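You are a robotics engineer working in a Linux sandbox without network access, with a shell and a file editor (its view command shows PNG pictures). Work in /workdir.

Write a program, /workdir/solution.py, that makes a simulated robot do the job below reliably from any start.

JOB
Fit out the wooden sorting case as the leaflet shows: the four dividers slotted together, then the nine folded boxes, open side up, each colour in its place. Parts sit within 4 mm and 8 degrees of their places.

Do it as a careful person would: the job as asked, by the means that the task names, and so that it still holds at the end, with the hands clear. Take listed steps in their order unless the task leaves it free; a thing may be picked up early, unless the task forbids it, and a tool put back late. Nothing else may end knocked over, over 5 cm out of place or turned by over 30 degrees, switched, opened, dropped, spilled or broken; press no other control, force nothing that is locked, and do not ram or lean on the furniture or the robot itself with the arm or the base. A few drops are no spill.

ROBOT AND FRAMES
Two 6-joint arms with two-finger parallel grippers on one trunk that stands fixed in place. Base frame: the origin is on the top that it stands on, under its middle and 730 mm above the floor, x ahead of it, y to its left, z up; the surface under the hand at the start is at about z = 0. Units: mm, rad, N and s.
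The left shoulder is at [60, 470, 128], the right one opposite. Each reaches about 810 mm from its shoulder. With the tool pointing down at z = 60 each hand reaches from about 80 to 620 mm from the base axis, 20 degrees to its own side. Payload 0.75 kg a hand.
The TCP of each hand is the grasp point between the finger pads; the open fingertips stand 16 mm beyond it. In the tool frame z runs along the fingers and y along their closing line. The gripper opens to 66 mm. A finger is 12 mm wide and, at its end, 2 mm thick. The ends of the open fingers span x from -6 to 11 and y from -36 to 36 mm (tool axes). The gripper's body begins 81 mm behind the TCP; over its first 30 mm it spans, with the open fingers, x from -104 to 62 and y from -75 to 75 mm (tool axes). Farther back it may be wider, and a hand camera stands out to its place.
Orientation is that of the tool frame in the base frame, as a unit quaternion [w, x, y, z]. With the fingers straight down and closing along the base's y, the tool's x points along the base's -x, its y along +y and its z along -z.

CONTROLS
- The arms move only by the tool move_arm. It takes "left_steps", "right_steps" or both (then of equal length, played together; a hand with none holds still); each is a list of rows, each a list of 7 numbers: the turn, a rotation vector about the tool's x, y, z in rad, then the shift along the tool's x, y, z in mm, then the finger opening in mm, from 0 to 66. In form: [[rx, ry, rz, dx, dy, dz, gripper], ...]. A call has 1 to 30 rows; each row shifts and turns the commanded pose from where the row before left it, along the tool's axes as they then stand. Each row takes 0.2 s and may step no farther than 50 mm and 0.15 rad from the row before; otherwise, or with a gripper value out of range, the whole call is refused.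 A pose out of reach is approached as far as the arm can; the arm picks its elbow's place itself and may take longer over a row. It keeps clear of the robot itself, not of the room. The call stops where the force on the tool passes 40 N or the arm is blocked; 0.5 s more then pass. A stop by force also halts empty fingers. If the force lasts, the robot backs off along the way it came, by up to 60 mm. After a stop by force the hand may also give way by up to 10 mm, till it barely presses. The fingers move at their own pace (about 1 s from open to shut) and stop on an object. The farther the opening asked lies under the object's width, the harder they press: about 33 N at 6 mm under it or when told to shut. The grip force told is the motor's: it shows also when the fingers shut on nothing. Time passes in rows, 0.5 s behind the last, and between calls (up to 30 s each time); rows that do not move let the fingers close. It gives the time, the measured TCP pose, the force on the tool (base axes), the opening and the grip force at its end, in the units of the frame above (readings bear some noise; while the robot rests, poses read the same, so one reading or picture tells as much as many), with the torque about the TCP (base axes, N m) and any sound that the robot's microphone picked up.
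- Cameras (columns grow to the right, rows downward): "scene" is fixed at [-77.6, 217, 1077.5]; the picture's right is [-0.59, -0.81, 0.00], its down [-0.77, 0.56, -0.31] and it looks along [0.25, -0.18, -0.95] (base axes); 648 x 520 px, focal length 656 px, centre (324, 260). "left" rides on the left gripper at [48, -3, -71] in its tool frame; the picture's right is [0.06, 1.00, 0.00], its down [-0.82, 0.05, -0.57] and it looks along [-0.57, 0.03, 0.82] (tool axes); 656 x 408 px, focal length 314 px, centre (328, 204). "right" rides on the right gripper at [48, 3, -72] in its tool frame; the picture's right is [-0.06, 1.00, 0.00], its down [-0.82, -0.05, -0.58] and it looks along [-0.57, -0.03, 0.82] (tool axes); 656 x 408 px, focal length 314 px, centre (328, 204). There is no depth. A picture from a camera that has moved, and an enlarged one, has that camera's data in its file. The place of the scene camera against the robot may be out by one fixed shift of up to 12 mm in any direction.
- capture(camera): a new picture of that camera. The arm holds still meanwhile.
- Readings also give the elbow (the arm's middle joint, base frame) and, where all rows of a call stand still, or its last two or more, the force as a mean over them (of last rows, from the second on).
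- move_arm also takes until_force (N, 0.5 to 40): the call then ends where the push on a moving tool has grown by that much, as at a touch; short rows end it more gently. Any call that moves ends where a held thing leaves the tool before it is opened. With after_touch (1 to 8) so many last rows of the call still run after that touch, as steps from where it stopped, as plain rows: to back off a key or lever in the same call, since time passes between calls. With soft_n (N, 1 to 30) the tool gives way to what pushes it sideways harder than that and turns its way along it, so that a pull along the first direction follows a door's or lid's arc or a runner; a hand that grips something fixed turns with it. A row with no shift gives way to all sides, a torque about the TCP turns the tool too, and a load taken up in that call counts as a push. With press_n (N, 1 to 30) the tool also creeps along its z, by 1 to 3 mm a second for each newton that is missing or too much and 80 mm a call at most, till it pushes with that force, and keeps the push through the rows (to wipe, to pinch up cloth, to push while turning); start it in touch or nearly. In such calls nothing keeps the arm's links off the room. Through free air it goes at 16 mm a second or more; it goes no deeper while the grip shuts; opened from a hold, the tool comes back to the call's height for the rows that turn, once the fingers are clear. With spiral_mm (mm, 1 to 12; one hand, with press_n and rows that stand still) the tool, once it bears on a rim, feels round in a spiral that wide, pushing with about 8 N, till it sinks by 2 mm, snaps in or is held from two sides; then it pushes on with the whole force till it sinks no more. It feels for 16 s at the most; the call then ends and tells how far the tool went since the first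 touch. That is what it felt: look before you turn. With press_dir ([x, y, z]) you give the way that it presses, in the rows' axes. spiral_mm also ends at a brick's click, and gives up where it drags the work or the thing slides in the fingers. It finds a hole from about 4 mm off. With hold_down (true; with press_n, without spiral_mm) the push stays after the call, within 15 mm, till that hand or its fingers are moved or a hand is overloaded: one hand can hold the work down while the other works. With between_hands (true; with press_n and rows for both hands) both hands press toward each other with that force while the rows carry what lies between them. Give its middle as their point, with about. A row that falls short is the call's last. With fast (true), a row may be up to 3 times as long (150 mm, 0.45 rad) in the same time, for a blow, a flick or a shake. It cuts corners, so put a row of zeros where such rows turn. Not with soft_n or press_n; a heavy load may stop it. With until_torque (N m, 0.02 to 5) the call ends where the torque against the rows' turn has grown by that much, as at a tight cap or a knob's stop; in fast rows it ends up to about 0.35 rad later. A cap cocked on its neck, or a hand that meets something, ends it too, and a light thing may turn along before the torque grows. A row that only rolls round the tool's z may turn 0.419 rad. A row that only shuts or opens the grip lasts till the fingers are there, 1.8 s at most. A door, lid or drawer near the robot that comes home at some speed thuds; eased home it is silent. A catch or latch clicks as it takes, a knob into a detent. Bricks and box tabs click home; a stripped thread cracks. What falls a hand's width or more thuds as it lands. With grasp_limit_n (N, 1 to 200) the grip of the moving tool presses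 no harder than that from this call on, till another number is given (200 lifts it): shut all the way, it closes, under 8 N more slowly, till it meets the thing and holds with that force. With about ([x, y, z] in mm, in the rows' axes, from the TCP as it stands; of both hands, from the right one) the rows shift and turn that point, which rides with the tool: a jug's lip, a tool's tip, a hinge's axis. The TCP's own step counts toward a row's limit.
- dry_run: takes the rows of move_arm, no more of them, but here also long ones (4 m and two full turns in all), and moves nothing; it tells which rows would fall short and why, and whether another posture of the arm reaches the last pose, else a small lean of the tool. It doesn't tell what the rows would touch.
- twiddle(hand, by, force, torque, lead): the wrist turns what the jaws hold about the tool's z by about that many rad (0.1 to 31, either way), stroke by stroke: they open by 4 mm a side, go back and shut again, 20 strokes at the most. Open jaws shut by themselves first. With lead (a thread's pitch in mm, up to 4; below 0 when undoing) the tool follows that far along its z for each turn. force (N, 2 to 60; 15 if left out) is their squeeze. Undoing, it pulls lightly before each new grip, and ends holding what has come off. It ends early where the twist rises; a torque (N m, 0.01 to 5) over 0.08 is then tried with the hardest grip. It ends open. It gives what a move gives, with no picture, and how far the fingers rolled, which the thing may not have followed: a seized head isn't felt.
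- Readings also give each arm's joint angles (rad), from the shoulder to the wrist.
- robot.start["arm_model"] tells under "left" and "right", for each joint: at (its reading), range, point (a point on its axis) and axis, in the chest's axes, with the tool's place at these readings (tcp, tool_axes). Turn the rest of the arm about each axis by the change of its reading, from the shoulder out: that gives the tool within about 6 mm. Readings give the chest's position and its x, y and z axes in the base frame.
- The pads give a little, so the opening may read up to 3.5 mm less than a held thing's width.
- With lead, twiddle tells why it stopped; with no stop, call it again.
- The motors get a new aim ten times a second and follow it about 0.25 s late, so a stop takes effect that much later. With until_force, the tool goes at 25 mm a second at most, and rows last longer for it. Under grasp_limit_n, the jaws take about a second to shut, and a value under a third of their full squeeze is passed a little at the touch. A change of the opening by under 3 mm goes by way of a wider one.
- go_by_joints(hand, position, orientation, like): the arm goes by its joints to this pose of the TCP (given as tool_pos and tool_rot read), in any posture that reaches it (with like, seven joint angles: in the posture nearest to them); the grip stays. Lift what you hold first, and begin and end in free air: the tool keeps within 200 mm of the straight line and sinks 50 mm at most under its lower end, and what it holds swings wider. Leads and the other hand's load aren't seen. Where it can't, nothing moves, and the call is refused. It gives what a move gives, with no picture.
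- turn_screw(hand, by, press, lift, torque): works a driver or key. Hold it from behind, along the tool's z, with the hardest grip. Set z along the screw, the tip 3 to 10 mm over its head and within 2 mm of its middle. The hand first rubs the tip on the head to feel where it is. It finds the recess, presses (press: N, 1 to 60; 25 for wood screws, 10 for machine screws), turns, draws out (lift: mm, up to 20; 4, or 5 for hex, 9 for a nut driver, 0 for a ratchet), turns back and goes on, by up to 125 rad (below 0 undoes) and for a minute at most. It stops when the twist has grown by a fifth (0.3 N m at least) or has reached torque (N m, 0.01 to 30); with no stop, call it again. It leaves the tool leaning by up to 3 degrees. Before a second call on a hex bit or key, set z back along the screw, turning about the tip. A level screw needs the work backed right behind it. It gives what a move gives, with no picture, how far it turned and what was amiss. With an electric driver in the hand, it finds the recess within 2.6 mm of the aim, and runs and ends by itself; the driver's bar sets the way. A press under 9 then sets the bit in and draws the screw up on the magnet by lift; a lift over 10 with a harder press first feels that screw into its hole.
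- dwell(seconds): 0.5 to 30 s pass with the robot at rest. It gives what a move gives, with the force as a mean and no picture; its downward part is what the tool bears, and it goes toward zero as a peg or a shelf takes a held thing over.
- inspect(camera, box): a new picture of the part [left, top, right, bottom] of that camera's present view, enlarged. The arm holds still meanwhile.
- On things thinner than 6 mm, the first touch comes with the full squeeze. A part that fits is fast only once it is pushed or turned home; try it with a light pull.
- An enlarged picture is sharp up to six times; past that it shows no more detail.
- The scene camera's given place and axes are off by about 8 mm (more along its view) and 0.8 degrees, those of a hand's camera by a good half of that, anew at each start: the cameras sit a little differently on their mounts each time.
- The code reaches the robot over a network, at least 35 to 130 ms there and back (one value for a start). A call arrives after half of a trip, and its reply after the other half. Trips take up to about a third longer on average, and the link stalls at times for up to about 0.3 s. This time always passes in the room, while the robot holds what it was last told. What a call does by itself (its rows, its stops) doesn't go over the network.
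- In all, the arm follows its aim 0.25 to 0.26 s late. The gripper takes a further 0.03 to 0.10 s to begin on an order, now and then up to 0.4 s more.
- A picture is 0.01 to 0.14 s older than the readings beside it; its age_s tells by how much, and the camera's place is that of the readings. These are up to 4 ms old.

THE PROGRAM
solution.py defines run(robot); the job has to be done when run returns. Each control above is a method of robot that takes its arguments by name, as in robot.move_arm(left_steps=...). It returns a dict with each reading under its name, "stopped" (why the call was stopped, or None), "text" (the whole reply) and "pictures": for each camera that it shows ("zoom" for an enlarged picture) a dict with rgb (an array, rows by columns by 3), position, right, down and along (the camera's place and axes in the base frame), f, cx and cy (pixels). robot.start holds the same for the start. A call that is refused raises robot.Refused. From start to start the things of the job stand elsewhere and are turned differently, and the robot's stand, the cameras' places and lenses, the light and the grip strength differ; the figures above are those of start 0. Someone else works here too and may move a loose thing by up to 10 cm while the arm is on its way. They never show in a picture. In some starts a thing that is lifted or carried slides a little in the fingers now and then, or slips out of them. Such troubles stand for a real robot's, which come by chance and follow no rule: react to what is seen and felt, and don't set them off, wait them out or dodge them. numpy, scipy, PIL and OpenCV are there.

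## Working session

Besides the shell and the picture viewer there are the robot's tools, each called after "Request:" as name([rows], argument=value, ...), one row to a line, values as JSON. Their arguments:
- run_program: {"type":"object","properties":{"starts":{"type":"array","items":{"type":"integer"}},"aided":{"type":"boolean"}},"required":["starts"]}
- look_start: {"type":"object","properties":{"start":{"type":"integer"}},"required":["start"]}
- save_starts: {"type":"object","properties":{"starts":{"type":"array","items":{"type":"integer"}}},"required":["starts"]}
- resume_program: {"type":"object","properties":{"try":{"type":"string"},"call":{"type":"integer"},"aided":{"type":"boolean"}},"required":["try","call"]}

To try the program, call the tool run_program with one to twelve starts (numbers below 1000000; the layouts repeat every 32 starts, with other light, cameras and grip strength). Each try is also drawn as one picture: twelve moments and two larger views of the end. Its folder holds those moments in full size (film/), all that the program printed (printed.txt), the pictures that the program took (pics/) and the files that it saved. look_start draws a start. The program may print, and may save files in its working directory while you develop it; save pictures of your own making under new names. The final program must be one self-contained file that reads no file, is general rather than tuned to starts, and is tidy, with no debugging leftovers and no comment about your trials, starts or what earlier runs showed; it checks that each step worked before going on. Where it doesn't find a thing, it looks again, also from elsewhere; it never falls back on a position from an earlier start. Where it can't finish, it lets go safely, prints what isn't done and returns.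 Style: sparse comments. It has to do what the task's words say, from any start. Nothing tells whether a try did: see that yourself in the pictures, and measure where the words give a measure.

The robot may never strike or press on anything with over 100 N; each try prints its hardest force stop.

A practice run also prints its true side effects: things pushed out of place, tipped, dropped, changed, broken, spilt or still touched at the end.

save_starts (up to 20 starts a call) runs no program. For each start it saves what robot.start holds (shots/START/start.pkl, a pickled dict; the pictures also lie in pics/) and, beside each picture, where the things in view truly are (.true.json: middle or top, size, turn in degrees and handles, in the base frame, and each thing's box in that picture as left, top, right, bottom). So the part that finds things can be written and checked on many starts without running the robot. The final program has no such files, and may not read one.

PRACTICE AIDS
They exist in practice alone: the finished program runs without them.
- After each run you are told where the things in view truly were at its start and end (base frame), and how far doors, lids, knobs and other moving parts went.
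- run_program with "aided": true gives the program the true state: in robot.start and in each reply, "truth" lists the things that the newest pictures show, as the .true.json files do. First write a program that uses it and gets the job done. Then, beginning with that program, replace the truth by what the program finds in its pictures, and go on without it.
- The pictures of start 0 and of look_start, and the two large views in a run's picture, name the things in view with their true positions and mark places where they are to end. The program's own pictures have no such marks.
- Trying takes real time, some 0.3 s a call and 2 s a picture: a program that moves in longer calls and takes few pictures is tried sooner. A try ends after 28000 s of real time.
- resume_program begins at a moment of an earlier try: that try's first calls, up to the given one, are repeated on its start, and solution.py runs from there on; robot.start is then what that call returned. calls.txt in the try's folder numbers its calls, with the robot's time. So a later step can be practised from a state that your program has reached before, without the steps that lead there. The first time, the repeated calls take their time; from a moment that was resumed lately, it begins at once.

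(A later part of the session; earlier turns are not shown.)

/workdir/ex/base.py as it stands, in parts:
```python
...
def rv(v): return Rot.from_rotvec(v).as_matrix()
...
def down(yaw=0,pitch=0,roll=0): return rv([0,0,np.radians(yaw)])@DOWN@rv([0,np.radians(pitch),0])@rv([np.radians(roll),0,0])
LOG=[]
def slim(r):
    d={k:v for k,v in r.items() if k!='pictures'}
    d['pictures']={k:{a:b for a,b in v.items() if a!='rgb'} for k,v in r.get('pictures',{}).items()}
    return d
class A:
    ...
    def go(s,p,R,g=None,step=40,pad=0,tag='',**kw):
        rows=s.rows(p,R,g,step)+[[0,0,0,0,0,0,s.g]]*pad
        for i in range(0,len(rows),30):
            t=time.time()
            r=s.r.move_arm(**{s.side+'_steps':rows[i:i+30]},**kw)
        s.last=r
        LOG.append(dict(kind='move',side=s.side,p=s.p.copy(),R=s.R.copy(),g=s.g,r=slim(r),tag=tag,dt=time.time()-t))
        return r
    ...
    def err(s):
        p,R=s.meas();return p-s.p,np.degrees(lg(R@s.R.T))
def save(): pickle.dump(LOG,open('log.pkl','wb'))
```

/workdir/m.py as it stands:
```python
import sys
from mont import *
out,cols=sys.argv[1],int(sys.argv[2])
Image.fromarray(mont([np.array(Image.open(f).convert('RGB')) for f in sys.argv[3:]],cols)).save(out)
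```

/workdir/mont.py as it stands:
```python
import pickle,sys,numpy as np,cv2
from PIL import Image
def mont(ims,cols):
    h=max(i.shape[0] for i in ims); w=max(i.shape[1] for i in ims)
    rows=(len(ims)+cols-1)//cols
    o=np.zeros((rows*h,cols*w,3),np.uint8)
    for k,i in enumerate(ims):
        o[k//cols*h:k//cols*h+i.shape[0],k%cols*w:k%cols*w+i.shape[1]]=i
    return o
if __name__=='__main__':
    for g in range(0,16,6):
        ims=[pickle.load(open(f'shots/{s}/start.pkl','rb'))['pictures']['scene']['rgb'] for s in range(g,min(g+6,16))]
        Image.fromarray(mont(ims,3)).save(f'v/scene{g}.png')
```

```bash
cd /workdir; d=$(ls -d runs/* | tail -1); ls $d $d/pics | head -30; cat $d/printed.txt
```

```text
runs/005_start0:
calls.txt
film
film.png
log.pkl
pics
printed.txt
solution.py

runs/005_start0/pics:
000_left.json
000_left.png
000_right.json
000_right.png
000_scene.json
000_scene.png
time: 1.7
left_tool_pos: [364.2, 203.6, 220.7]
left_tool_rot: [-0.005, 0.003, 1.0, 0.005]
left_wrist_force: [-3.9, 3.5, -1.7]
left_wrist_torque: [-0.14, -0.14, 0.02]
left_width: 66.1
left_grip_force: 0.1
left_joint angles: [0.719, 0.162, 0.0, 1.388, 0.0, 1.606, 0.714]
left_elbow: [141.1, 399.2, 414.0]
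right_tool_pos: [300.4, -298.4, 259.1]
right_tool_rot: [-0.003, 0.001, 1.0, 0.002]
right_wrist_force: [8.9, 6.6, 4.2]
right_wrist_torque: [0.06, -0.29, -0.04]
right_width: 66.1
right_grip_force: 0.1
right_joint angles: [0.616, -0.206, 0.0, 1.693, 0.005, 1.656, 0.618]
right_elbow: [56.9, -472.1, 433.9]
right joints allow a turn about the tool's z of: [2.443, -3.665]
chest position: [0.1, 0.1, 128.0]
chest axes: [[1.0, 0.0, 0.0], [0.0, 1.0, 0.0], [0.0, 0.0, 1.0]]
dict_keys(['stopped', 'text', 'time', 'left_tool_pos', 'left_tool_rot', 'left_wrist_force', 'left_wrist_torque', 'left_width', 'left_grip_force', 'left_joint angles', 'left_elbow', 'right_tool_pos', 'right_tool_rot', 'right_wrist_force', 'right_wrist_torque', 'right_width', 'right_grip_force', 'right_joint angles', 'right_elbow', "right joints allow a turn about the tool's z of", 'chest position', 'chest axes', 'pictures']) dict_keys([]) 1.2967536449432373
(array([ 0.4,  1.6, -0.9]), array([ 0.23,  0.34, -0.11]))
(array([ 1.6, -1.7, -3.3]), array([ 0.57,  0.34, -0.11])) 0.9072659015655518
(array([ 1.3, -2.2, -3.9]), array([ 0.46,  0.34, -0.  ])) 0.5445556640625
time: 6.2
left_tool_pos: [301.1, 148.0, 196.2]
left_tool_rot: [-0.003, 0.0, 1.0, 0.004]
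left_wrist_force: [6.1, -9.3, 3.0]
left_mean force: [7.64, -9.63, 2.87]
left_wrist_torque: [0.17, 0.16, 0.01]
left_width: 66.1
left_grip_force: 0.1
left_joint angles: [0.929, 0.155, 0.0, 1.48, 0.0, 1.518, 0.927]
left_elbow: [123.0, 386.0, 415.2]
right_tool_pos: [299.2, -299.2, 258.7]
right_tool_rot: [-0.004, 0.002, 1.0, 0.003]
right_wrist_force: [6.5, 4.8, 3.0]
right_mean force: [6.18, 5.15, 2.73]
right_wrist_torque: [-0.08, -0.1, -0.02]
right_width: 66.1
right_grip_force: 0.1
right_joint angles: [0.614, -0.209, 0.0, 1.698, 0.009, 1.656, 0.618]
right_elbow: [55.9, -473.1, 434.0]
chest position: [0.1, 0.1, 128.0]
chest axes: [[1.0, 0.0, 0.0], [0.0, 1.0, 0.0], [0.0, 0.0, 1.0]] 1.5701069831848145
0 [301. 150. 200.] [301.3 147.7 196.2] [ 0.46  0.34 -0.  ] [0.929, 0.155, 0.0, 1.48, 0.0, 1.517, 0.927] [7.0, -8.1, 3.7] 1.19 7.0
0 [302. 150. 200.] [301.3 147.8 196.2] [ 0.34  0.34 -0.  ] [0.929, 0.155, 0.0, 1.48, 0.0, 1.517, 0.927] [1.2, -2.9, -2.7] 0.59 7.8
0 [303. 150. 200.] [302.3 148.4 196.3] [ 0.34  0.34 -0.  ] [0.925, 0.155, 0.0, 1.48, 0.0, 1.517, 0.925] [-1.6, -0.2, -4.2] 0.59 8.5
0 [304. 150. 200.] [302.4 148.4 196.5] [ 0.34  0.23 -0.  ] [0.925, 0.155, 0.0, 1.48, 0.0, 1.517, 0.925] [0.0, 1.7, -3.1] 0.63 9.3
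0 [305. 150. 200.] [303.2 148.9 196.6] [ 0.34  0.23 -0.  ] [0.923, 0.154, 0.0, 1.48, 0.0, 1.517, 0.922] [-1.2, 1.2, -3.8] 0.55 10.1
0 [306. 150. 200.] [304.7 149.7 197.5] [0.34 0.23 0.11] [0.918, 0.154, 0.0, 1.477, 0.0, 1.518, 0.918] [-3.9, 4.5, -4.9] 0.54 10.8
0 [307. 150. 200.] [305.1 149.7 198.1] [0.34 0.11 0.11] [0.918, 0.154, 0.0, 1.475, 0.0, 1.518, 0.918] [-5.5, 5.0, -5.5] 0.49 11.6
0 [308. 150. 200.] [306.4 149.4 199.2] [ 0.11 -0.   -0.  ] [0.916, 0.154, 0.0, 1.471, 0.0, 1.518, 0.916] [-6.3, 7.1, -5.3] 1.03 12.4
0 [307. 150. 200.] [306.6 149.6 199.5] [ 0.11 -0.    0.11] [0.915, 0.154, 0.0, 1.47, 0.0, 1.52, 0.915] [-4.5, 4.6, -2.5] 0.48 13.2
0 [306. 150. 200.] [306.6 149.5 199.6] [ 0.11 -0.    0.11] [0.915, 0.154, 0.0, 1.47, 0.0, 1.52, 0.915] [2.1, -2.1, 0.4] 0.64 13.9
0 [305. 150. 200.] [306.6 149.6 199.6] [ 0.11 -0.    0.11] [0.915, 0.154, 0.0, 1.47, 0.0, 1.52, 0.915] [1.5, -2.1, -0.4] 0.63 14.7
0 [304. 150. 200.] [306.5 149.6 199.6] [ 0.11 -0.    0.11] [0.915, 0.154, 0.0, 1.47, 0.0, 1.52, 0.916] [5.5, -6.0, 3.0] 0.7 15.5
0 [303. 150. 200.] [304.8 149.4 198.7] [0.23 0.11 0.11] [0.918, 0.154, 0.0, 1.473, 0.0, 1.52, 0.92] [7.3, -7.2, 3.7] 0.64 16.3
0 [302. 150. 200.] [304.3 149.7 197.6] [0.34 0.23 0.11] [0.92, 0.154, 0.0, 1.477, 0.0, 1.52, 0.92] [7.4, -8.9, 3.4] 0.6 17.1
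0 [301. 150. 200.] [302.2 149.4 196. ] [ 0.46  0.34 -0.  ] [0.923, 0.154, 0.0, 1.482, 0.0, 1.517, 0.923] [8.3, -10.6, 3.5] 1.08 17.8
0 [300. 150. 200.] [302.2 149.5 196. ] [ 0.46  0.34 -0.  ] [0.923, 0.154, 0.0, 1.484, 0.0, 1.517, 0.923] [8.1, -11.5, 3.6] 0.5 18.6
0 [299. 150. 200.] [302.  149.5 196. ] [ 0.46  0.34 -0.  ] [0.923, 0.154, 0.0, 1.484, 0.0, 1.517, 0.925] [6.9, -8.6, 1.6] 0.51 19.4
0 [298. 150. 200.] [300.6 148.9 195.9] [ 0.57  0.23 -0.  ] [0.929, 0.152, 0.0, 1.485, 0.0, 1.517, 0.927] [8.0, -11.2, 3.3] 0.52 20.2
0 [297. 150. 200.] [299.7 149.1 195.7] [ 0.57  0.34 -0.  ] [0.93, 0.15, 0.0, 1.489, 0.0, 1.515, 0.93] [8.5, -11.3, 2.9] 0.51 20.9
0 [296. 150. 200.] [298.3 148.9 195.6] [ 0.57  0.34 -0.  ] [0.932, 0.147, 0.0, 1.494, 0.0, 1.513, 0.932] [8.4, -10.7, 3.4] 0.6 21.7
0 [297. 150. 200.] [298.1 148.7 195.7] [ 0.57  0.34 -0.  ] [0.934, 0.147, 0.0, 1.494, 0.0, 1.513, 0.932] [6.2, -7.2, 2.1] 0.58 22.5
0 [298. 150. 200.] [298.  148.7 195.7] [ 0.57  0.34 -0.  ] [0.934, 0.147, 0.0, 1.494, 0.0, 1.513, 0.932] [5.4, -7.4, 1.2] 1.31 23.3
0 [299. 150. 200.] [298.  148.7 195.8] [ 0.46  0.34 -0.  ] [0.934, 0.147, 0.0, 1.494, 0.0, 1.513, 0.932] [-0.2, 1.2, -3.0] 0.68 24.0
0 [300. 150. 200.] [298.1 148.7 196. ] [ 0.46  0.34 -0.  ] [0.934, 0.147, 0.0, 1.494, 0.0, 1.513, 0.932] [0.5, -0.2, -3.1] 0.67 24.8
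1 [300. 151. 200.] [298.9 149.6 196.1] [ 0.46  0.34 -0.  ] [0.93, 0.147, 0.0, 1.494, 0.0, 1.513, 0.93] [0.1, -0.1, -3.1] 0.6 25.6
1 [300. 152. 200.] [299.6 150.  196. ] [ 0.46  0.34 -0.  ] [0.929, 0.145, 0.0, 1.492, 0.0, 1.513, 0.927] [3.6, -4.1, -0.6] 0.62 26.4
1 [300. 153. 200.] [300.  150.4 196.1] [ 0.46  0.34 -0.  ] [0.927, 0.145, 0.0, 1.494, 0.0, 1.513, 0.927] [6.1, -8.8, 1.4] 0.62 27.1
1 [300. 154. 200.] [299.9 150.9 196. ] [ 0.46  0.34 -0.  ] [0.927, 0.145, 0.0, 1.496, 0.0, 1.513, 0.925] [8.7, -11.0, 2.5] 0.61 27.9
1 [300. 155. 200.] [300.3 152.5 195. ] [ 0.57  0.34 -0.  ] [0.923, 0.141, 0.0, 1.503, 0.0, 1.51, 0.923] [8.5, -11.1, 2.6] 1.16 28.7
1 [300. 156. 200.] [300.8 153.  195.1] [ 0.57  0.34 -0.  ] [0.922, 0.141, 0.0, 1.503, 0.0, 1.51, 0.922] [6.5, -9.7, 1.2] 0.68 29.5
1 [300. 157. 200.] [300.5 154.  196. ] [ 0.46  0.34 -0.  ] [0.92, 0.138, 0.0, 1.504, 0.0, 1.51, 0.92] [7.6, -10.5, 3.8] 0.5 30.2
1 [300. 158. 200.] [300.5 155.3 196.1] [ 0.46  0.34 -0.  ] [0.918, 0.134, 0.0, 1.508, 0.0, 1.51, 0.918] [7.9, -12.2, 3.2] 0.57 31.0
1 [300. 157. 200.] [300.7 155.3 196. ] [ 0.46  0.34 -0.  ] [0.918, 0.133, 0.0, 1.51, 0.0, 1.508, 0.918] [7.9, -10.4, 3.8] 0.59 31.8
1 [300. 156. 200.] [300.6 155.4 196. ] [ 0.46  0.34 -0.  ] [0.918, 0.133, 0.0, 1.51, 0.0, 1.508, 0.918] [4.0, -5.8, -0.3] 0.65 32.5
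1 [300. 155. 200.] [300.6 155.4 196.1] [ 0.46  0.23 -0.  ] [0.918, 0.133, 0.0, 1.51, 0.0, 1.508, 0.918] [1.7, -1.8, -0.4] 0.69 33.3
1 [300. 154. 200.] [300.2 155.1 196.2] [0.46 0.23 0.11] [0.92, 0.133, 0.0, 1.51, 0.0, 1.508, 0.92] [1.6, -0.3, -1.7] 1.41 34.1
1 [300. 153. 200.] [299.5 154.2 196.8] [0.46 0.23 0.11] [0.923, 0.133, 0.0, 1.508, 0.0, 1.508, 0.923] [-2.9, 4.3, -5.7] 0.64 34.9
1 [300. 152. 200.] [300.1 153.3 198.4] [ 0.11 -0.   -0.  ] [0.923, 0.133, 0.0, 1.503, 0.0, 1.508, 0.923] [-3.9, 7.1, -5.1] 0.65 35.6
1 [300. 151. 200.] [300.1 152.6 199.4] [ 0.11 -0.    0.11] [0.923, 0.133, 0.0, 1.499, 0.0, 1.511, 0.923] [-5.6, 6.6, -5.1] 0.79 36.4
1 [300. 150. 200.] [300.5 151.9 201.9] [-0.11 -0.23  0.11] [0.923, 0.133, 0.0, 1.491, 0.0, 1.515, 0.923] [-6.1, 8.1, -4.6] 0.68 37.2
1 [300. 149. 200.] [300.3 150.4 202.1] [-0.11 -0.23  0.  ] [0.927, 0.136, 0.0, 1.487, 0.0, 1.515, 0.927] [-6.2, 8.7, -5.5] 0.9 38.0
1 [300. 148. 200.] [300.1 150.1 202.1] [-0.11 -0.23  0.  ] [0.927, 0.136, 0.0, 1.485, 0.0, 1.517, 0.927] [-7.1, 8.4, -4.4] 0.69 38.8
1 [300. 147. 200.] [299.8 148.6 201.1] [ 0.   -0.11  0.  ] [0.93, 0.141, 0.0, 1.484, 0.0, 1.517, 0.93] [-6.4, 9.3, -5.1] 1.46 39.5
1 [300. 146. 200.] [300.1 147.9 201. ] [-0.11 -0.11  0.  ] [0.93, 0.143, 0.0, 1.48, 0.0, 1.517, 0.93] [-6.1, 9.0, -5.7] 0.61 40.3
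1 [300. 147. 200.] [300. 148. 201.] [ 0.   -0.11  0.  ] [0.93, 0.143, 0.0, 1.48, 0.0, 1.518, 0.93] [-6.4, 8.0, -5.4] 0.58 41.1
1 [300. 148. 200.] [300.  147.9 201.2] [ 0.   -0.11  0.  ] [0.93, 0.143, 0.0, 1.48, 0.0, 1.518, 0.93] [-5.7, 6.4, -4.1] 0.62 41.9
1 [300. 149. 200.] [300.  147.9 201.2] [ 0.   -0.11  0.  ] [0.93, 0.143, 0.0, 1.48, 0.0, 1.518, 0.93] [0.3, -1.6, 1.1] 0.6 42.6
1 [300. 150. 200.] [300.  148.  200.9] [ 0.   -0.11  0.  ] [0.93, 0.143, 0.0, 1.48, 0.0, 1.518, 0.93] [3.6, -6.9, 4.8] 0.66 43.4
2 [300. 150. 201.] [299.9 148.1 200.8] [ 0.   -0.11  0.  ] [0.93, 0.143, 0.0, 1.48, 0.0, 1.518, 0.93] [3.5, -4.8, 2.0] 0.66 44.2
2 [300. 150. 202.] [299.9 148.2 200.8] [ 0.   -0.11  0.  ] [0.93, 0.143, 0.0, 1.482, 0.0, 1.518, 0.93] [2.1, -3.5, -0.5] 1.52 45.0
2 [300. 150. 203.] [299.7 149.  200.8] [ 0.23 -0.   -0.  ] [0.93, 0.143, 0.0, 1.482, 0.0, 1.52, 0.93] [0.6, -1.2, -2.7] 0.52 45.7
2 [300. 150. 204.] [299.3 149.6 200.8] [ 0.23  0.11 -0.  ] [0.93, 0.143, 0.0, 1.48, 0.0, 1.525, 0.93] [-2.2, 3.4, -4.7] 0.6 46.5
2 [300. 150. 205.] [299.  149.7 201.7] [ 0.34  0.23 -0.  ] [0.93, 0.143, 0.0, 1.478, 0.0, 1.529, 0.929] [-3.4, 3.5, -5.7] 0.66 47.3
2 [300. 150. 206.] [299.2 149.7 202.6] [ 0.34  0.23 -0.  ] [0.93, 0.143, 0.0, 1.475, 0.0, 1.531, 0.929] [-3.6, 4.4, -4.9] 0.61 48.1
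2 [300. 150. 207.] [299.2 149.6 203.4] [ 0.34  0.23 -0.  ] [0.93, 0.143, 0.0, 1.473, 0.0, 1.534, 0.929] [-3.3, 3.2, -5.7] 0.79 48.8
2 [300. 150. 208.] [299.2 149.5 204.9] [ 0.34  0.23 -0.  ] [0.93, 0.143, 0.0, 1.468, 0.0, 1.538, 0.929] [-4.1, 4.6, -5.9] 0.8 49.6
2 [300. 150. 207.] [299.3 149.4 205.1] [ 0.34  0.11 -0.  ] [0.93, 0.143, 0.0, 1.468, 0.0, 1.538, 0.929] [2.0, -2.2, 0.3] 1.71 50.4
2 [300. 150. 206.] [299.4 149.2 205.1] [ 0.34  0.11 -0.  ] [0.93, 0.143, 0.0, 1.468, 0.0, 1.536, 0.929] [3.9, -5.4, 2.1] 0.66 51.2
2 [300. 150. 205.] [299.7 148.8 204.8] [ 0.11 -0.   -0.  ] [0.93, 0.141, 0.0, 1.468, 0.0, 1.534, 0.929] [3.8, -6.1, 3.2] 0.66 51.9
2 [300. 150. 204.] [299.6 149.2 203.7] [ 0.23 -0.   -0.  ] [0.93, 0.141, 0.0, 1.473, 0.0, 1.529, 0.929] [4.7, -7.4, 3.6] 0.66 52.7
2 [300. 150. 203.] [299.9 148.9 203.4] [ 0.11 -0.11 -0.  ] [0.93, 0.141, 0.0, 1.475, -0.002, 1.525, 0.929] [3.6, -5.5, 4.6] 0.59 53.5
2 [300. 150. 202.] [299.9 149.1 202.4] [ 0.11 -0.   -0.  ] [0.93, 0.141, 0.0, 1.477, -0.002, 1.525, 0.929] [4.6, -7.0, 4.3] 0.6 54.3
2 [300. 150. 201.] [300.1 148.8 202.3] [ 0.11 -0.11 -0.  ] [0.93, 0.141, 0.0, 1.478, -0.002, 1.522, 0.929] [4.0, -5.9, 4.0] 0.61 55.0
2 [300. 150. 200.] [299.9 149.1 200.6] [ 0.11 -0.   -0.  ] [0.93, 0.141, 0.0, 1.484, -0.002, 1.518, 0.929] [3.6, -6.2, 3.6] 2.24 55.8
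2 [300. 150. 199.] [300.2 148.7 200.4] [ 0.   -0.11  0.  ] [0.93, 0.141, 0.0, 1.484, -0.002, 1.515, 0.929] [2.7, -4.7, 4.7] 0.56 56.6
2 [300. 150. 198.] [300.1 148.6 199.6] [ 0.   -0.11  0.  ] [0.93, 0.141, 0.0, 1.487, -0.002, 1.511, 0.929] [4.1, -5.8, 3.8] 0.64 57.4
2 [300. 150. 197.] [300.1 148.7 198.9] [ 0.   -0.11  0.  ] [0.93, 0.141, 0.0, 1.489, -0.002, 1.51, 0.929] [4.1, -5.2, 4.2] 0.6 58.1
2 [300. 150. 196.] [300.4 148.5 198.1] [-0.11 -0.23  0.  ] [0.93, 0.141, 0.0, 1.492, -0.002, 1.504, 0.929] [2.6, -3.5, 3.8] 0.52 58.9
2 [300. 150. 197.] [300.2 148.8 197.6] [-0.11 -0.23  0.  ] [0.93, 0.141, 0.0, 1.494, -0.002, 1.504, 0.929] [2.9, -5.0, 3.2] 0.5 59.7
2 [300. 150. 198.] [300.2 148.8 197.6] [-0.11 -0.23  0.  ] [0.93, 0.141, 0.0, 1.494, -0.002, 1.504, 0.929] [-1.0, 1.1, -0.9] 0.52 60.5
2 [300. 150. 199.] [300.  148.9 197.8] [ 0.   -0.11  0.  ] [0.93, 0.141, 0.0, 1.494, -0.002, 1.506, 0.929] [-0.7, -0.2, -1.3] 1.7 61.2
2 [300. 150. 200.] [299.1 150.1 197.6] [ 0.34  0.11 -0.  ] [0.93, 0.141, 0.0, 1.494, -0.002, 1.511, 0.929] [-2.4, 3.8, -4.3] 0.58 62.0
left hand would fall short: row 1 (row 1: the arm is stretched; short by 237.0 mm and 0.0 rad; no clear posture reaches the last pose from here)
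```

```bash
cd /workdir; cat >> ex/base.py <<'E'
def cap(robot,cam,tag='',box=None):
    r=robot.capture(camera=cam) if box is None else robot.inspect(camera=cam,box=[float(b) for b in box])
    LOG.append(dict(kind='pic',cam=cam,box=box,r=slim(r),tag=tag))
    return r
def look(cam,target,yaw=0,row=90):
    """tool pose that has its camera at cam and the target in picture row"""
    cam=np.array(cam,float);d=np.array(target,float)-cam;d/=np.linalg.norm(d)
    a=np.arctan2(.57,.82)+np.arctan((row-204)/314)
    y=rv([0,0,np.radians(yaw)])@[0,1,0];y=y-d*(y@d);y/=np.linalg.norm(y)
    R=np.c_[np.cross(y,d),y,d]@rv([0,a,0])
    return cam-R@[48,0,-71],R
E
cat ex/base.py > solution.py; cat >> solution.py <<'E'
def run(robot):
    L=A(robot,'left');R=A(robot,'right')
    R.go([300,-330,260],down(0))
    C=np.array([279,82,31.])
    L.go([279,82,200],down(0))
    for g in (66,50,30,15,0):
        L.go(L.p,L.R,g,pad=5);r=cap(robot,'left','g%d'%g)
    print(r['text'])
    L.go(L.p,L.R,66)
    for yaw in (0,-45,-90,-135,-180,-90,45,90):
        for h,pitch in ((150,10),(90,0),(110,-20)):
            if yaw in(-135,-180) and pitch==10: pitch=0
            Rr=down(yaw,pitch)
            p=C+[0,0,h]+rv([0,0,np.radians(yaw)])@[20 if pitch>=0 else -30,0,0]
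            r=L.go(p,Rr,pad=1);cap(robot,'left','cal')
            print(yaw,h,pitch,L.err(),r['stopped'])
    save()
E
```

```text
(no output)
```

Request:
run_program(starts=[0])

```text
start 0: the program ran to its end; ended at 59 s after 61 calls; force stops 0; side effects: none; picture: runs/006_start0/film.png
truly, at the start (base frame, mm): wooden sorting case middle [279.0, 82.0, 20.0], turned -90.0 degrees; dark divider middle [87.0, 161.0, 8.0], turned -96.0 degrees; dark divider middle [411.0, 220.0, 17.0], turned 92.0 degrees; white divider middle [239.0, 315.0, 17.0], turned -90.0 degrees; white divider middle [299.0, 343.0, 17.0], turned 63.0 degrees; red card cell middle [107.0, -33.0, 23.0], turned -49.0 degrees; orange card cell middle [205.0, -119.0, 23.0], turned -95.0 degrees; yellow card cell middle [245.0, -374.0, 14.0], turned -10.0 degrees; green card cell middle [220.0, -243.0, 23.0], turned -109.0 degrees; teal card cell middle [98.0, -226.0, 21.0], turned 136.0 degrees; blue card cell middle [49.0, -317.0, 14.0], turned -82.0 degrees; purple card cell middle [319.0, -154.0, 23.0], turned -80.0 degrees; pink card cell middle [113.0, -113.0, 23.0], turned -93.0 degrees; white card cell middle [367.0, -363.0, 14.0], turned 142.0 degrees; sorting case leaflet middle [538.0, 70.0, 142.0], turned -90.0 degrees; sorting case board middle [372.0, 70.0, 8.0], turned -90.0 degrees
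truly, at the end (base frame, mm): wooden sorting case middle [279.0, 82.0, 20.0], turned -90.0 degrees; dark divider middle [87.0, 161.0, 8.0], turned -96.0 degrees; dark divider middle [411.0, 220.0, 17.0], turned 92.0 degrees; white divider middle [239.0, 315.0, 17.0], turned -90.0 degrees; white divider middle [299.0, 343.0, 17.0], turned 63.0 degrees; red card cell middle [107.0, -33.0, 23.0], turned -49.0 degrees; orange card cell middle [205.0, -119.0, 23.0], turned -95.0 degrees; yellow card cell middle [245.0, -374.0, 14.0], turned -10.0 degrees; green card cell middle [220.0, -243.0, 23.0], turned -109.0 degrees; teal card cell middle [98.0, -226.0, 21.0], turned 136.0 degrees; blue card cell middle [49.0, -317.0, 14.0], turned -82.0 degrees; purple card cell middle [319.0, -154.0, 23.0], turned -80.0 degrees; pink card cell middle [113.0, -113.0, 23.0], turned -93.0 degrees; white card cell middle [367.0, -363.0, 14.0], turned 142.0 degrees; sorting case board middle [372.0, 70.0, 8.0], turned -90.0 degrees; sorting case leaflet middle [538.0, 70.0, 142.0], turned -90.0 degrees
taken
0 150 10 (array([1.3, 0. , 2.4]), array([ 0.14, -0.24,  0.33])) None
0 90 0 (array([ 1.9, -1.5, -6.8]), array([0.92, 0.46, 0.11])) None
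0 110 -20 (array([ 2.4, -2.3, -5.7]), array([ 0.9 , -0.04,  0.16])) None
-45 150 10 (array([-0.04,  1.54,  0.8 ]), array([ 0.02, -0.45,  0.02])) None
-45 90 0 (array([ 0.46,  1.24, -9.1 ]), array([1.05, 0.43, 0.08])) None
-45 110 -20 (array([ 0.31, -0.41, -3.8 ]), array([ 1.07,  0.22, -0.22])) None
-90 150 10 (array([0.8, 1.3, 0.5]), array([ 0.14, -0.1 ,  0.24])) None
-90 90 0 (array([ 0.9, -0.1, -7.1]), array([1.38, 0.08, 0.16])) None
-90 110 -20 (array([ 0.1, -1.9, -4.5]), array([ 1.04,  0.04, -0.25])) None
-135 150 0 (array([-0.16,  1.24,  0.4 ]), array([-0.11, -0.04,  0.18])) None
-135 90 0 (array([ 1.24, -2.16,  5.5 ]), array([-0.34, -0.39,  0.03])) None
-135 110 -20 (array([ 3.69, -1.71, -5.8 ]), array([0.58, 0.08, 0.29])) None
-180 150 0 (array([  0.4,   0.6, -10.4]), array([1.26, 0.57, 0.11])) None
-180 90 0 (array([0.1, 0.3, 3.9]), array([-0.46, -0.34, -0.  ])) None
-180 110 -20 (array([-0. ,  1.2,  0.2]), array([ 0.23, -0.42, -0.04])) None
-90 150 10 (array([0.3, 1.8, 1.1]), array([ 0.15, -0.38, -0.36])) None
-90 90 0 (array([ 1.1,  0.7, -7.4]), array([ 1.05,  0.08, -0.16])) None
-90 110 -20 (array([-0.3, -1.1, -5.5]), array([ 0.88,  0.04, -0.25])) None
45 150 10 (array([-1.34,  1.46,  0.6 ]), array([ 0.26, -0.34, -0.52])) None
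45 90 0 (array([ 1.66, -0.24,  5.6 ]), array([-0.27, -0.24,  0.03])) None
45 110 -20 (array([-1.29,  0.91,  0.6 ]), array([-0.22, -0.4 , -0.28])) None
90 150 10 (array([-0.4, -1.4, -4.5]), array([ 0.59,  0.15, -0.18])) None
90 90 0 (array([ 0.6, -1.9,  5. ]), array([-0.89, -0.73,  0.  ])) None
90 110 -20 (array([ 0.2, -0.7,  0.1]), array([-0.38, -0.02, -0.33])) None
```

```bash
cd /workdir; d=$(ls -d runs/* | tail -1); ls $d/pics | grep png | tr '\n' ' '; head -30 $d/printed.txt; python3 m.py v/a.png 3 $(ls $d/pics/*left.png | sed -n 2,13p)
```

```text
000_left.png 000_right.png 000_scene.png 004_left.png 007_left.png 009_left.png 011_left.png 014_left.png 017_left.png 019_left.png 022_left.png 024_left.png 026_left.png 029_left.png 031_left.png 033_left.png 036_left.png 038_left.png 040_left.png 043_left.png 045_left.png 047_left.png 050_left.png 052_left.png 054_left.png 057_left.png 059_left.png 062_left.png 064_left.png 066_left.png 069_left.png 071_left.png taken
0 150 10 (array([1.3, 0. , 2.4]), array([ 0.14, -0.24,  0.33])) None
0 90 0 (array([ 1.9, -1.5, -6.8]), array([0.92, 0.46, 0.11])) None
0 110 -20 (array([ 2.4, -2.3, -5.7]), array([ 0.9 , -0.04,  0.16])) None
-45 150 10 (array([-0.04,  1.54,  0.8 ]), array([ 0.02, -0.45,  0.02])) None
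-45 90 0 (array([ 0.46,  1.24, -9.1 ]), array([1.05, 0.43, 0.08])) None
-45 110 -20 (array([ 0.31, -0.41, -3.8 ]), array([ 1.07,  0.22, -0.22])) None
-90 150 10 (array([0.8, 1.3, 0.5]), array([ 0.14, -0.1 ,  0.24])) None
-90 90 0 (array([ 0.9, -0.1, -7.1]), array([1.38, 0.08, 0.16])) None
-90 110 -20 (array([ 0.1, -1.9, -4.5]), array([ 1.04,  0.04, -0.25])) None
-135 150 0 (array([-0.16,  1.24,  0.4 ]), array([-0.11, -0.04,  0.18])) None
-135 90 0 (array([ 1.24, -2.16,  5.5 ]), array([-0.34, -0.39,  0.03])) None
-135 110 -20 (array([ 3.69, -1.71, -5.8 ]), array([0.58, 0.08, 0.29])) None
-180 150 0 (array([  0.4,   0.6, -10.4]), array([1.26, 0.57, 0.11])) None
-180 90 0 (array([0.1, 0.3, 3.9]), array([-0.46, -0.34, -0.  ])) None
-180 110 -20 (array([-0. ,  1.2,  0.2]), array([ 0.23, -0.42, -0.04])) None
-90 150 10 (array([0.3, 1.8, 1.1]), array([ 0.15, -0.38, -0.36])) None
-90 90 0 (array([ 1.1,  0.7, -7.4]), array([ 1.05,  0.08, -0.16])) None
-90 110 -20 (array([-0.3, -1.1, -5.5]), array([ 0.88,  0.04, -0.25])) None
45 150 10 (array([-1.34,  1.46,  0.6 ]), array([ 0.26, -0.34, -0.52])) None
45 90 0 (array([ 1.66, -0.24,  5.6 ]), array([-0.27, -0.24,  0.03])) None
45 110 -20 (array([-1.29,  0.91,  0.6 ]), array([-0.22, -0.4 , -0.28])) None
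90 150 10 (array([-0.4, -1.4, -4.5]), array([ 0.59,  0.15, -0.18])) None
90 90 0 (array([ 0.6, -1.9,  5. ]), array([-0.89, -0.73,  0.  ])) None
90 110 -20 (array([ 0.2, -0.7,  0.1]), array([-0.38, -0.02, -0.33])) None
```

View /workdir/v/a.png

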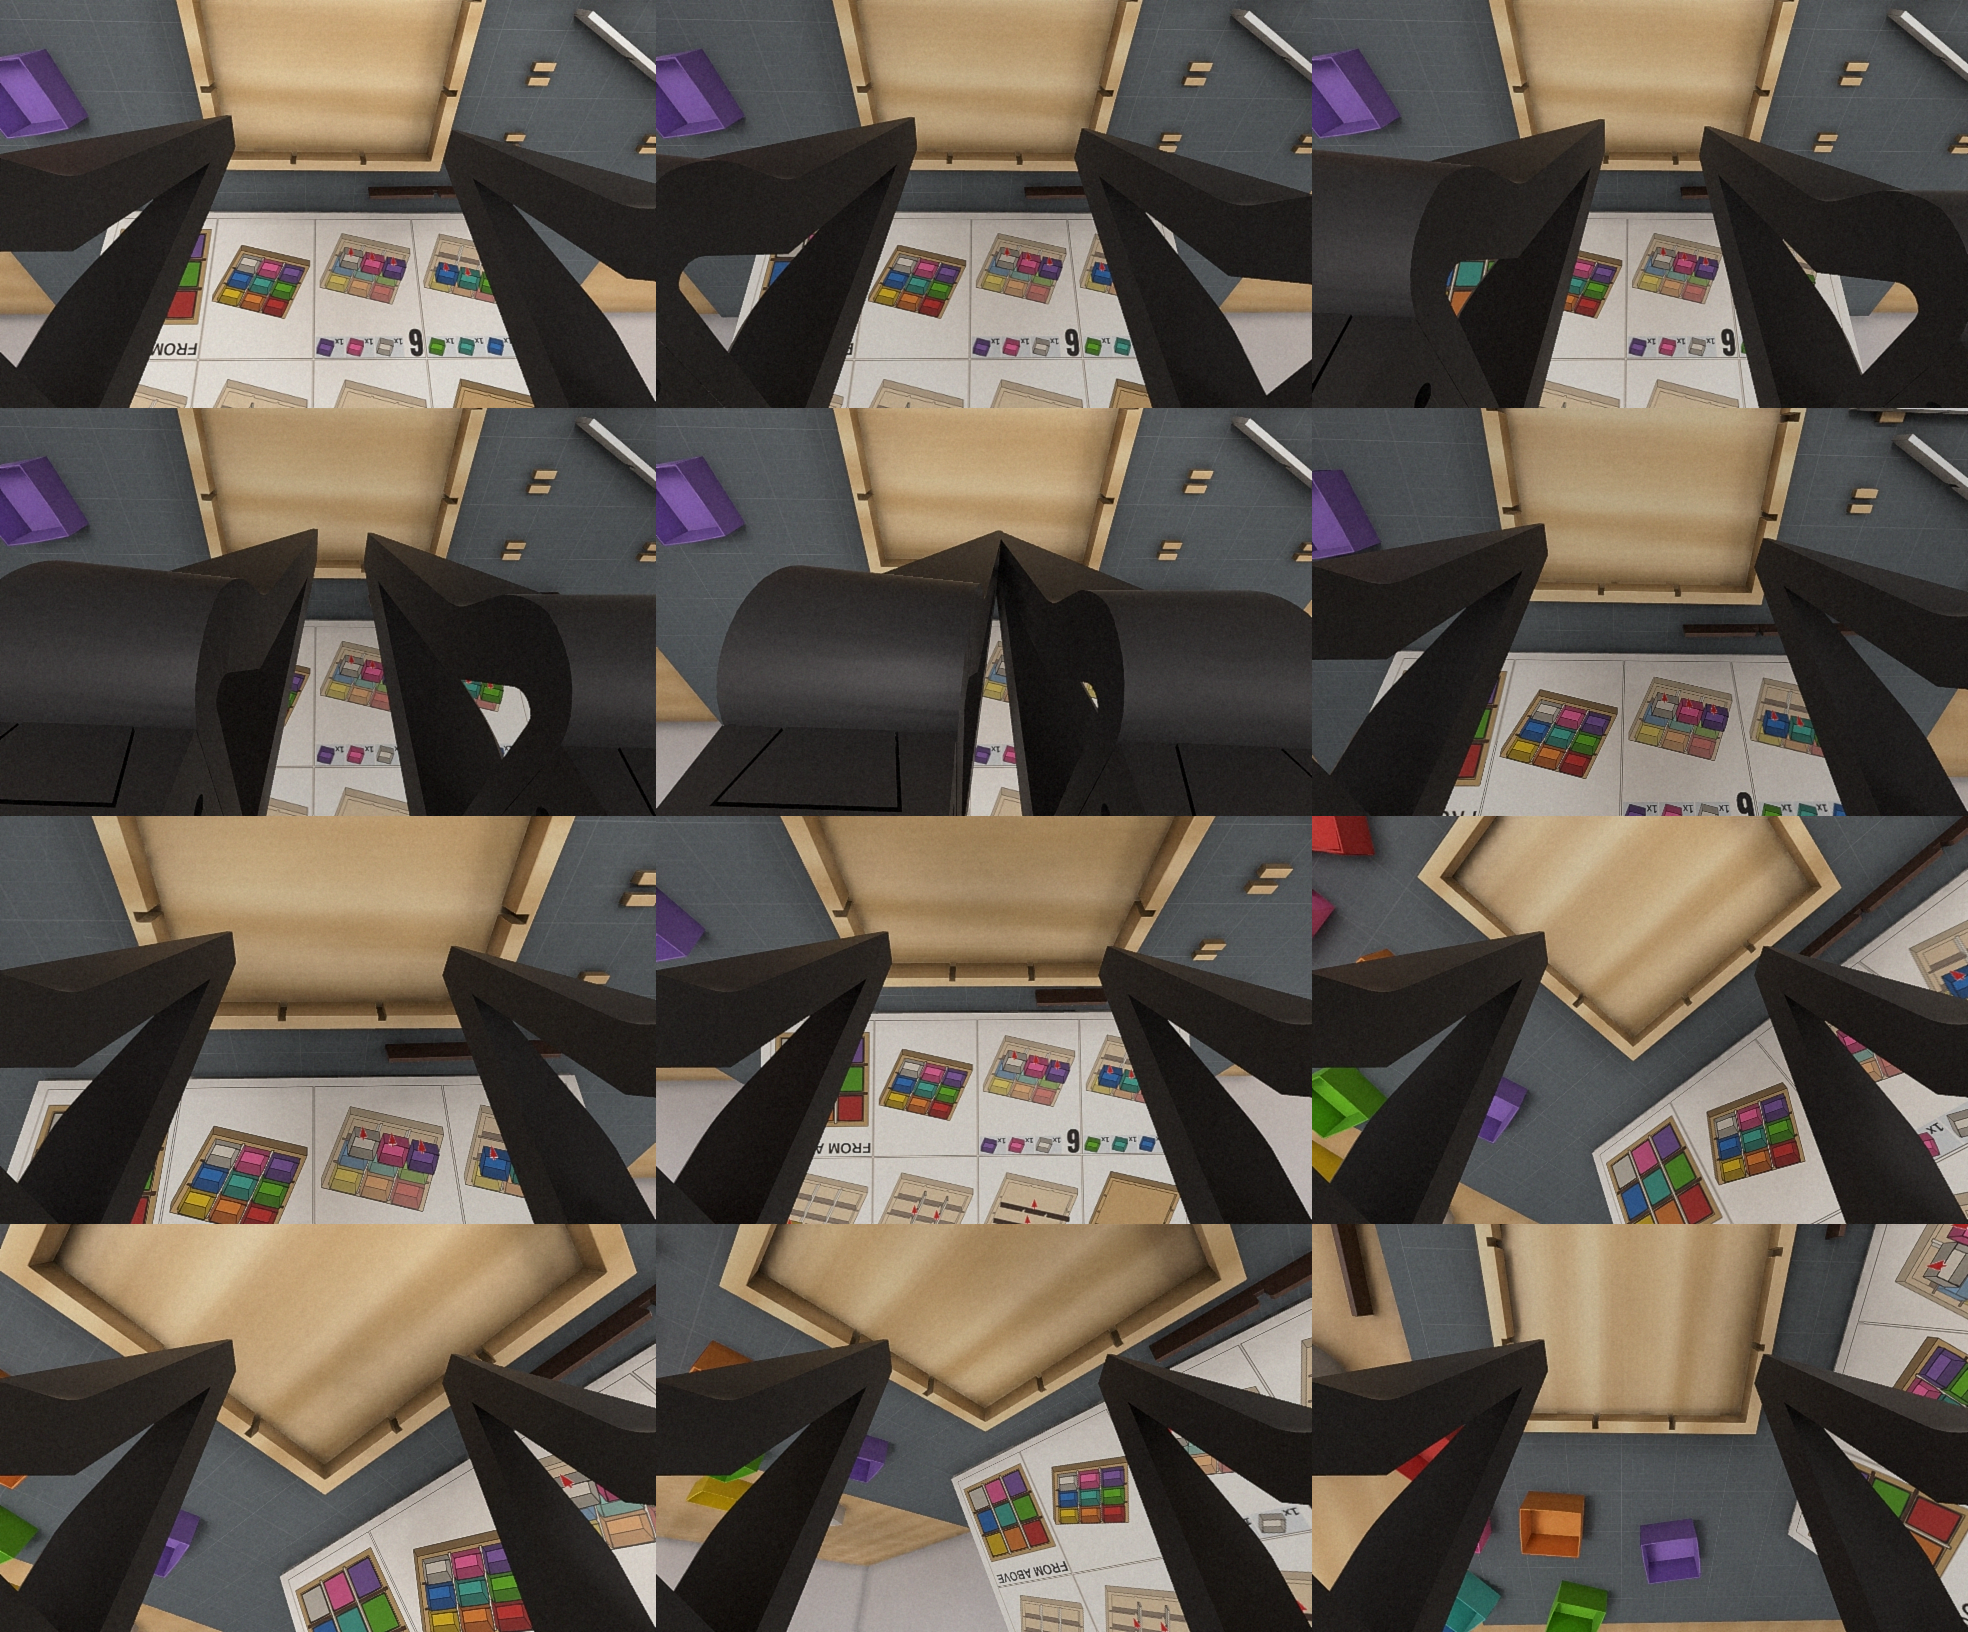

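```bash
cd /workdir; cat > rect.py <<'E'
import numpy as np,cv2
from PIL import Image
im=np.array(Image.open('runs/004_start0/pics/002_zoom.png').convert('RGB'))
src=np.float32([[746-648,228],[1012-648,50],[1203-648,291],[933-648,476]])
S=6;dst=np.float32([[0,0],[200,0],[200,200],[0,200]])*S+30
H=cv2.getPerspectiveTransform(src,dst)
o=cv2.warpPerspective(im,H,(1260,1260),flags=cv2.INTER_CUBIC)
Image.fromarray(o).save('v/a.png')
E
python3 rect.py
cat ex/base.py > solution.py; cat >> solution.py <<'E'
def proj(pic,P):
    d=np.array(P,float)-pic['position'];z=d@pic['along']
    return np.array([pic['cx']+pic['f']*(d@pic['right'])/z,pic['cy']+pic['f']*(d@pic['down'])/z])
def run(robot):
    L=A(robot,'left');R=A(robot,'right')
    R.go([300,-330,260],down(0))
    L.go([279,82,200],down(0))
    # straight down on grooves
    for tgt,yaw,h in (([279+30,82+95,31],0,150),([279+95,82+30,31],0,150),([411,190,17],0,150)):
        p,Rr=look(np.array(tgt)+[0,0,h],tgt,yaw,110)
        L.go(p,Rr,pad=1);cap(robot,'left');cap(robot,'left',box=[328-80,110-50,328+80,110+50])
    p,Rr=look([279,82,400],[279,82,31],0,110);L.go(p,Rr,pad=1);cap(robot,'left');cap(robot,'left',box=[328-150,10,328+150,200])
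    p,Rr=look([150,315,110],[239,315,17],0,130);L.go(p,Rr,pad=1);cap(robot,'left');cap(robot,'left',box=[328-160,30,328+160,230])
    p,Rr=look([240,70,330],[540,70,140],0,200);L.go(p+[0,0,30],Rr);L.go(p,Rr,pad=1);cap(robot,'left');cap(robot,'left',box=[328-150,60,328+150,340])
    # gripper seen from the other hand
    L.go([250,100,200],down(0))
    p,Rr=look([250,-130,230],[250,100,210],90,110);R.go(p,Rr,pad=1);print(R.err());cap(robot,'right');cap(robot,'right',box=[328-120,0,328+120,200])
    L.go([250,100,200],down(-90),pad=1);cap(robot,'right');cap(robot,'right',box=[328-120,0,328+120,200])
    L.go([250,100,200],down(-90),4,pad=5);cap(robot,'right');cap(robot,'right',box=[328-60,60,328+60,160])
    L.go([250,100,200],down(0),4,pad=1);cap(robot,'right',box=[328-60,60,328+60,160])
    save()
E

```

```text
(no output)
```

Request:
run_program(starts=[0])

```text
start 0: the program ran to its end; ended at 32 s after 33 calls; force stops 0; side effects: none; picture: runs/007_start0/film.png
truly, at the start (base frame, mm): wooden sorting case middle [279.0, 82.0, 20.0], turned -90.0 degrees; dark divider middle [87.0, 161.0, 8.0], turned -96.0 degrees; dark divider middle [411.0, 220.0, 17.0], turned 92.0 degrees; white divider middle [239.0, 315.0, 17.0], turned -90.0 degrees; white divider middle [299.0, 343.0, 17.0], turned 63.0 degrees; red card cell middle [107.0, -33.0, 23.0], turned -49.0 degrees; orange card cell middle [205.0, -119.0, 23.0], turned -95.0 degrees; yellow card cell middle [245.0, -374.0, 14.0], turned -10.0 degrees; green card cell middle [220.0, -243.0, 23.0], turned -109.0 degrees; teal card cell middle [98.0, -226.0, 21.0], turned 136.0 degrees; blue card cell middle [49.0, -317.0, 14.0], turned -82.0 degrees; purple card cell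 middle [319.0, -154.0, 23.0], turned -80.0 degrees; pink card cell middle [113.0, -113.0, 23.0], turned -93.0 degrees; white card cell middle [367.0, -363.0, 14.0], turned 142.0 degrees; sorting case leaflet middle [538.0, 70.0, 142.0], turned -90.0 degrees; sorting case board middle [372.0, 70.0, 8.0], turned -90.0 degrees
truly, at the end (base frame, mm): wooden sorting case middle [279.0, 82.0, 20.0], turned -90.0 degrees; dark divider middle [87.0, 161.0, 8.0], turned -96.0 degrees; dark divider middle [411.0, 220.0, 17.0], turned 92.0 degrees; white divider middle [238.0, 315.0, 17.0], turned -90.0 degrees; white divider middle [299.0, 343.0, 17.0], turned 63.0 degrees; red card cell middle [107.0, -33.0, 23.0], turned -49.0 degrees; orange card cell middle [205.0, -119.0, 23.0], turned -95.0 degrees; yellow card cell middle [245.0, -374.0, 14.0], turned -10.0 degrees; green card cell middle [220.0, -243.0, 23.0], turned -109.0 degrees; teal card cell middle [98.0, -226.0, 21.0], turned 136.0 degrees; blue card cell middle [49.0, -317.0, 14.0], turned -82.0 degrees; purple card cell middle [319.0, -154.0, 23.0], turned -80.0 degrees; pink card cell middle [113.0, -113.0, 23.0], turned -93.0 degrees; white card cell middle [367.0, -363.0, 14.0], turned 142.0 degrees; sorting case board middle [372.0, 70.0, 8.0], turned -90.0 degrees; sorting case leaflet middle [554.0, 71.0, 142.0], turned -90.0 degrees
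(array([ 0.3 , -3.84, -0.98]), array([-0.03, -0.25, -0.36]))
```

```bash
cd /workdir; d=$(ls -d runs/* | tail -1); ls $d/pics | grep png | tr '\n' ' '; python3 m.py v/b.png 3 $(ls $d/pics/*.png | sed -n 4,15p); python3 m.py v/c.png 3 $(ls $d/pics/*.png | sed -n 16,30p)
```

```text
000_left.png 000_right.png 000_scene.png 004_left.png 005_zoom.png 008_left.png 009_zoom.png 011_left.png 012_zoom.png 014_left.png 015_zoom.png 018_left.png 019_zoom.png 022_left.png 023_zoom.png 027_right.png 028_zoom.png 031_right.png 032_zoom.png 034_right.png 035_zoom.png 038_zoom.png 
```

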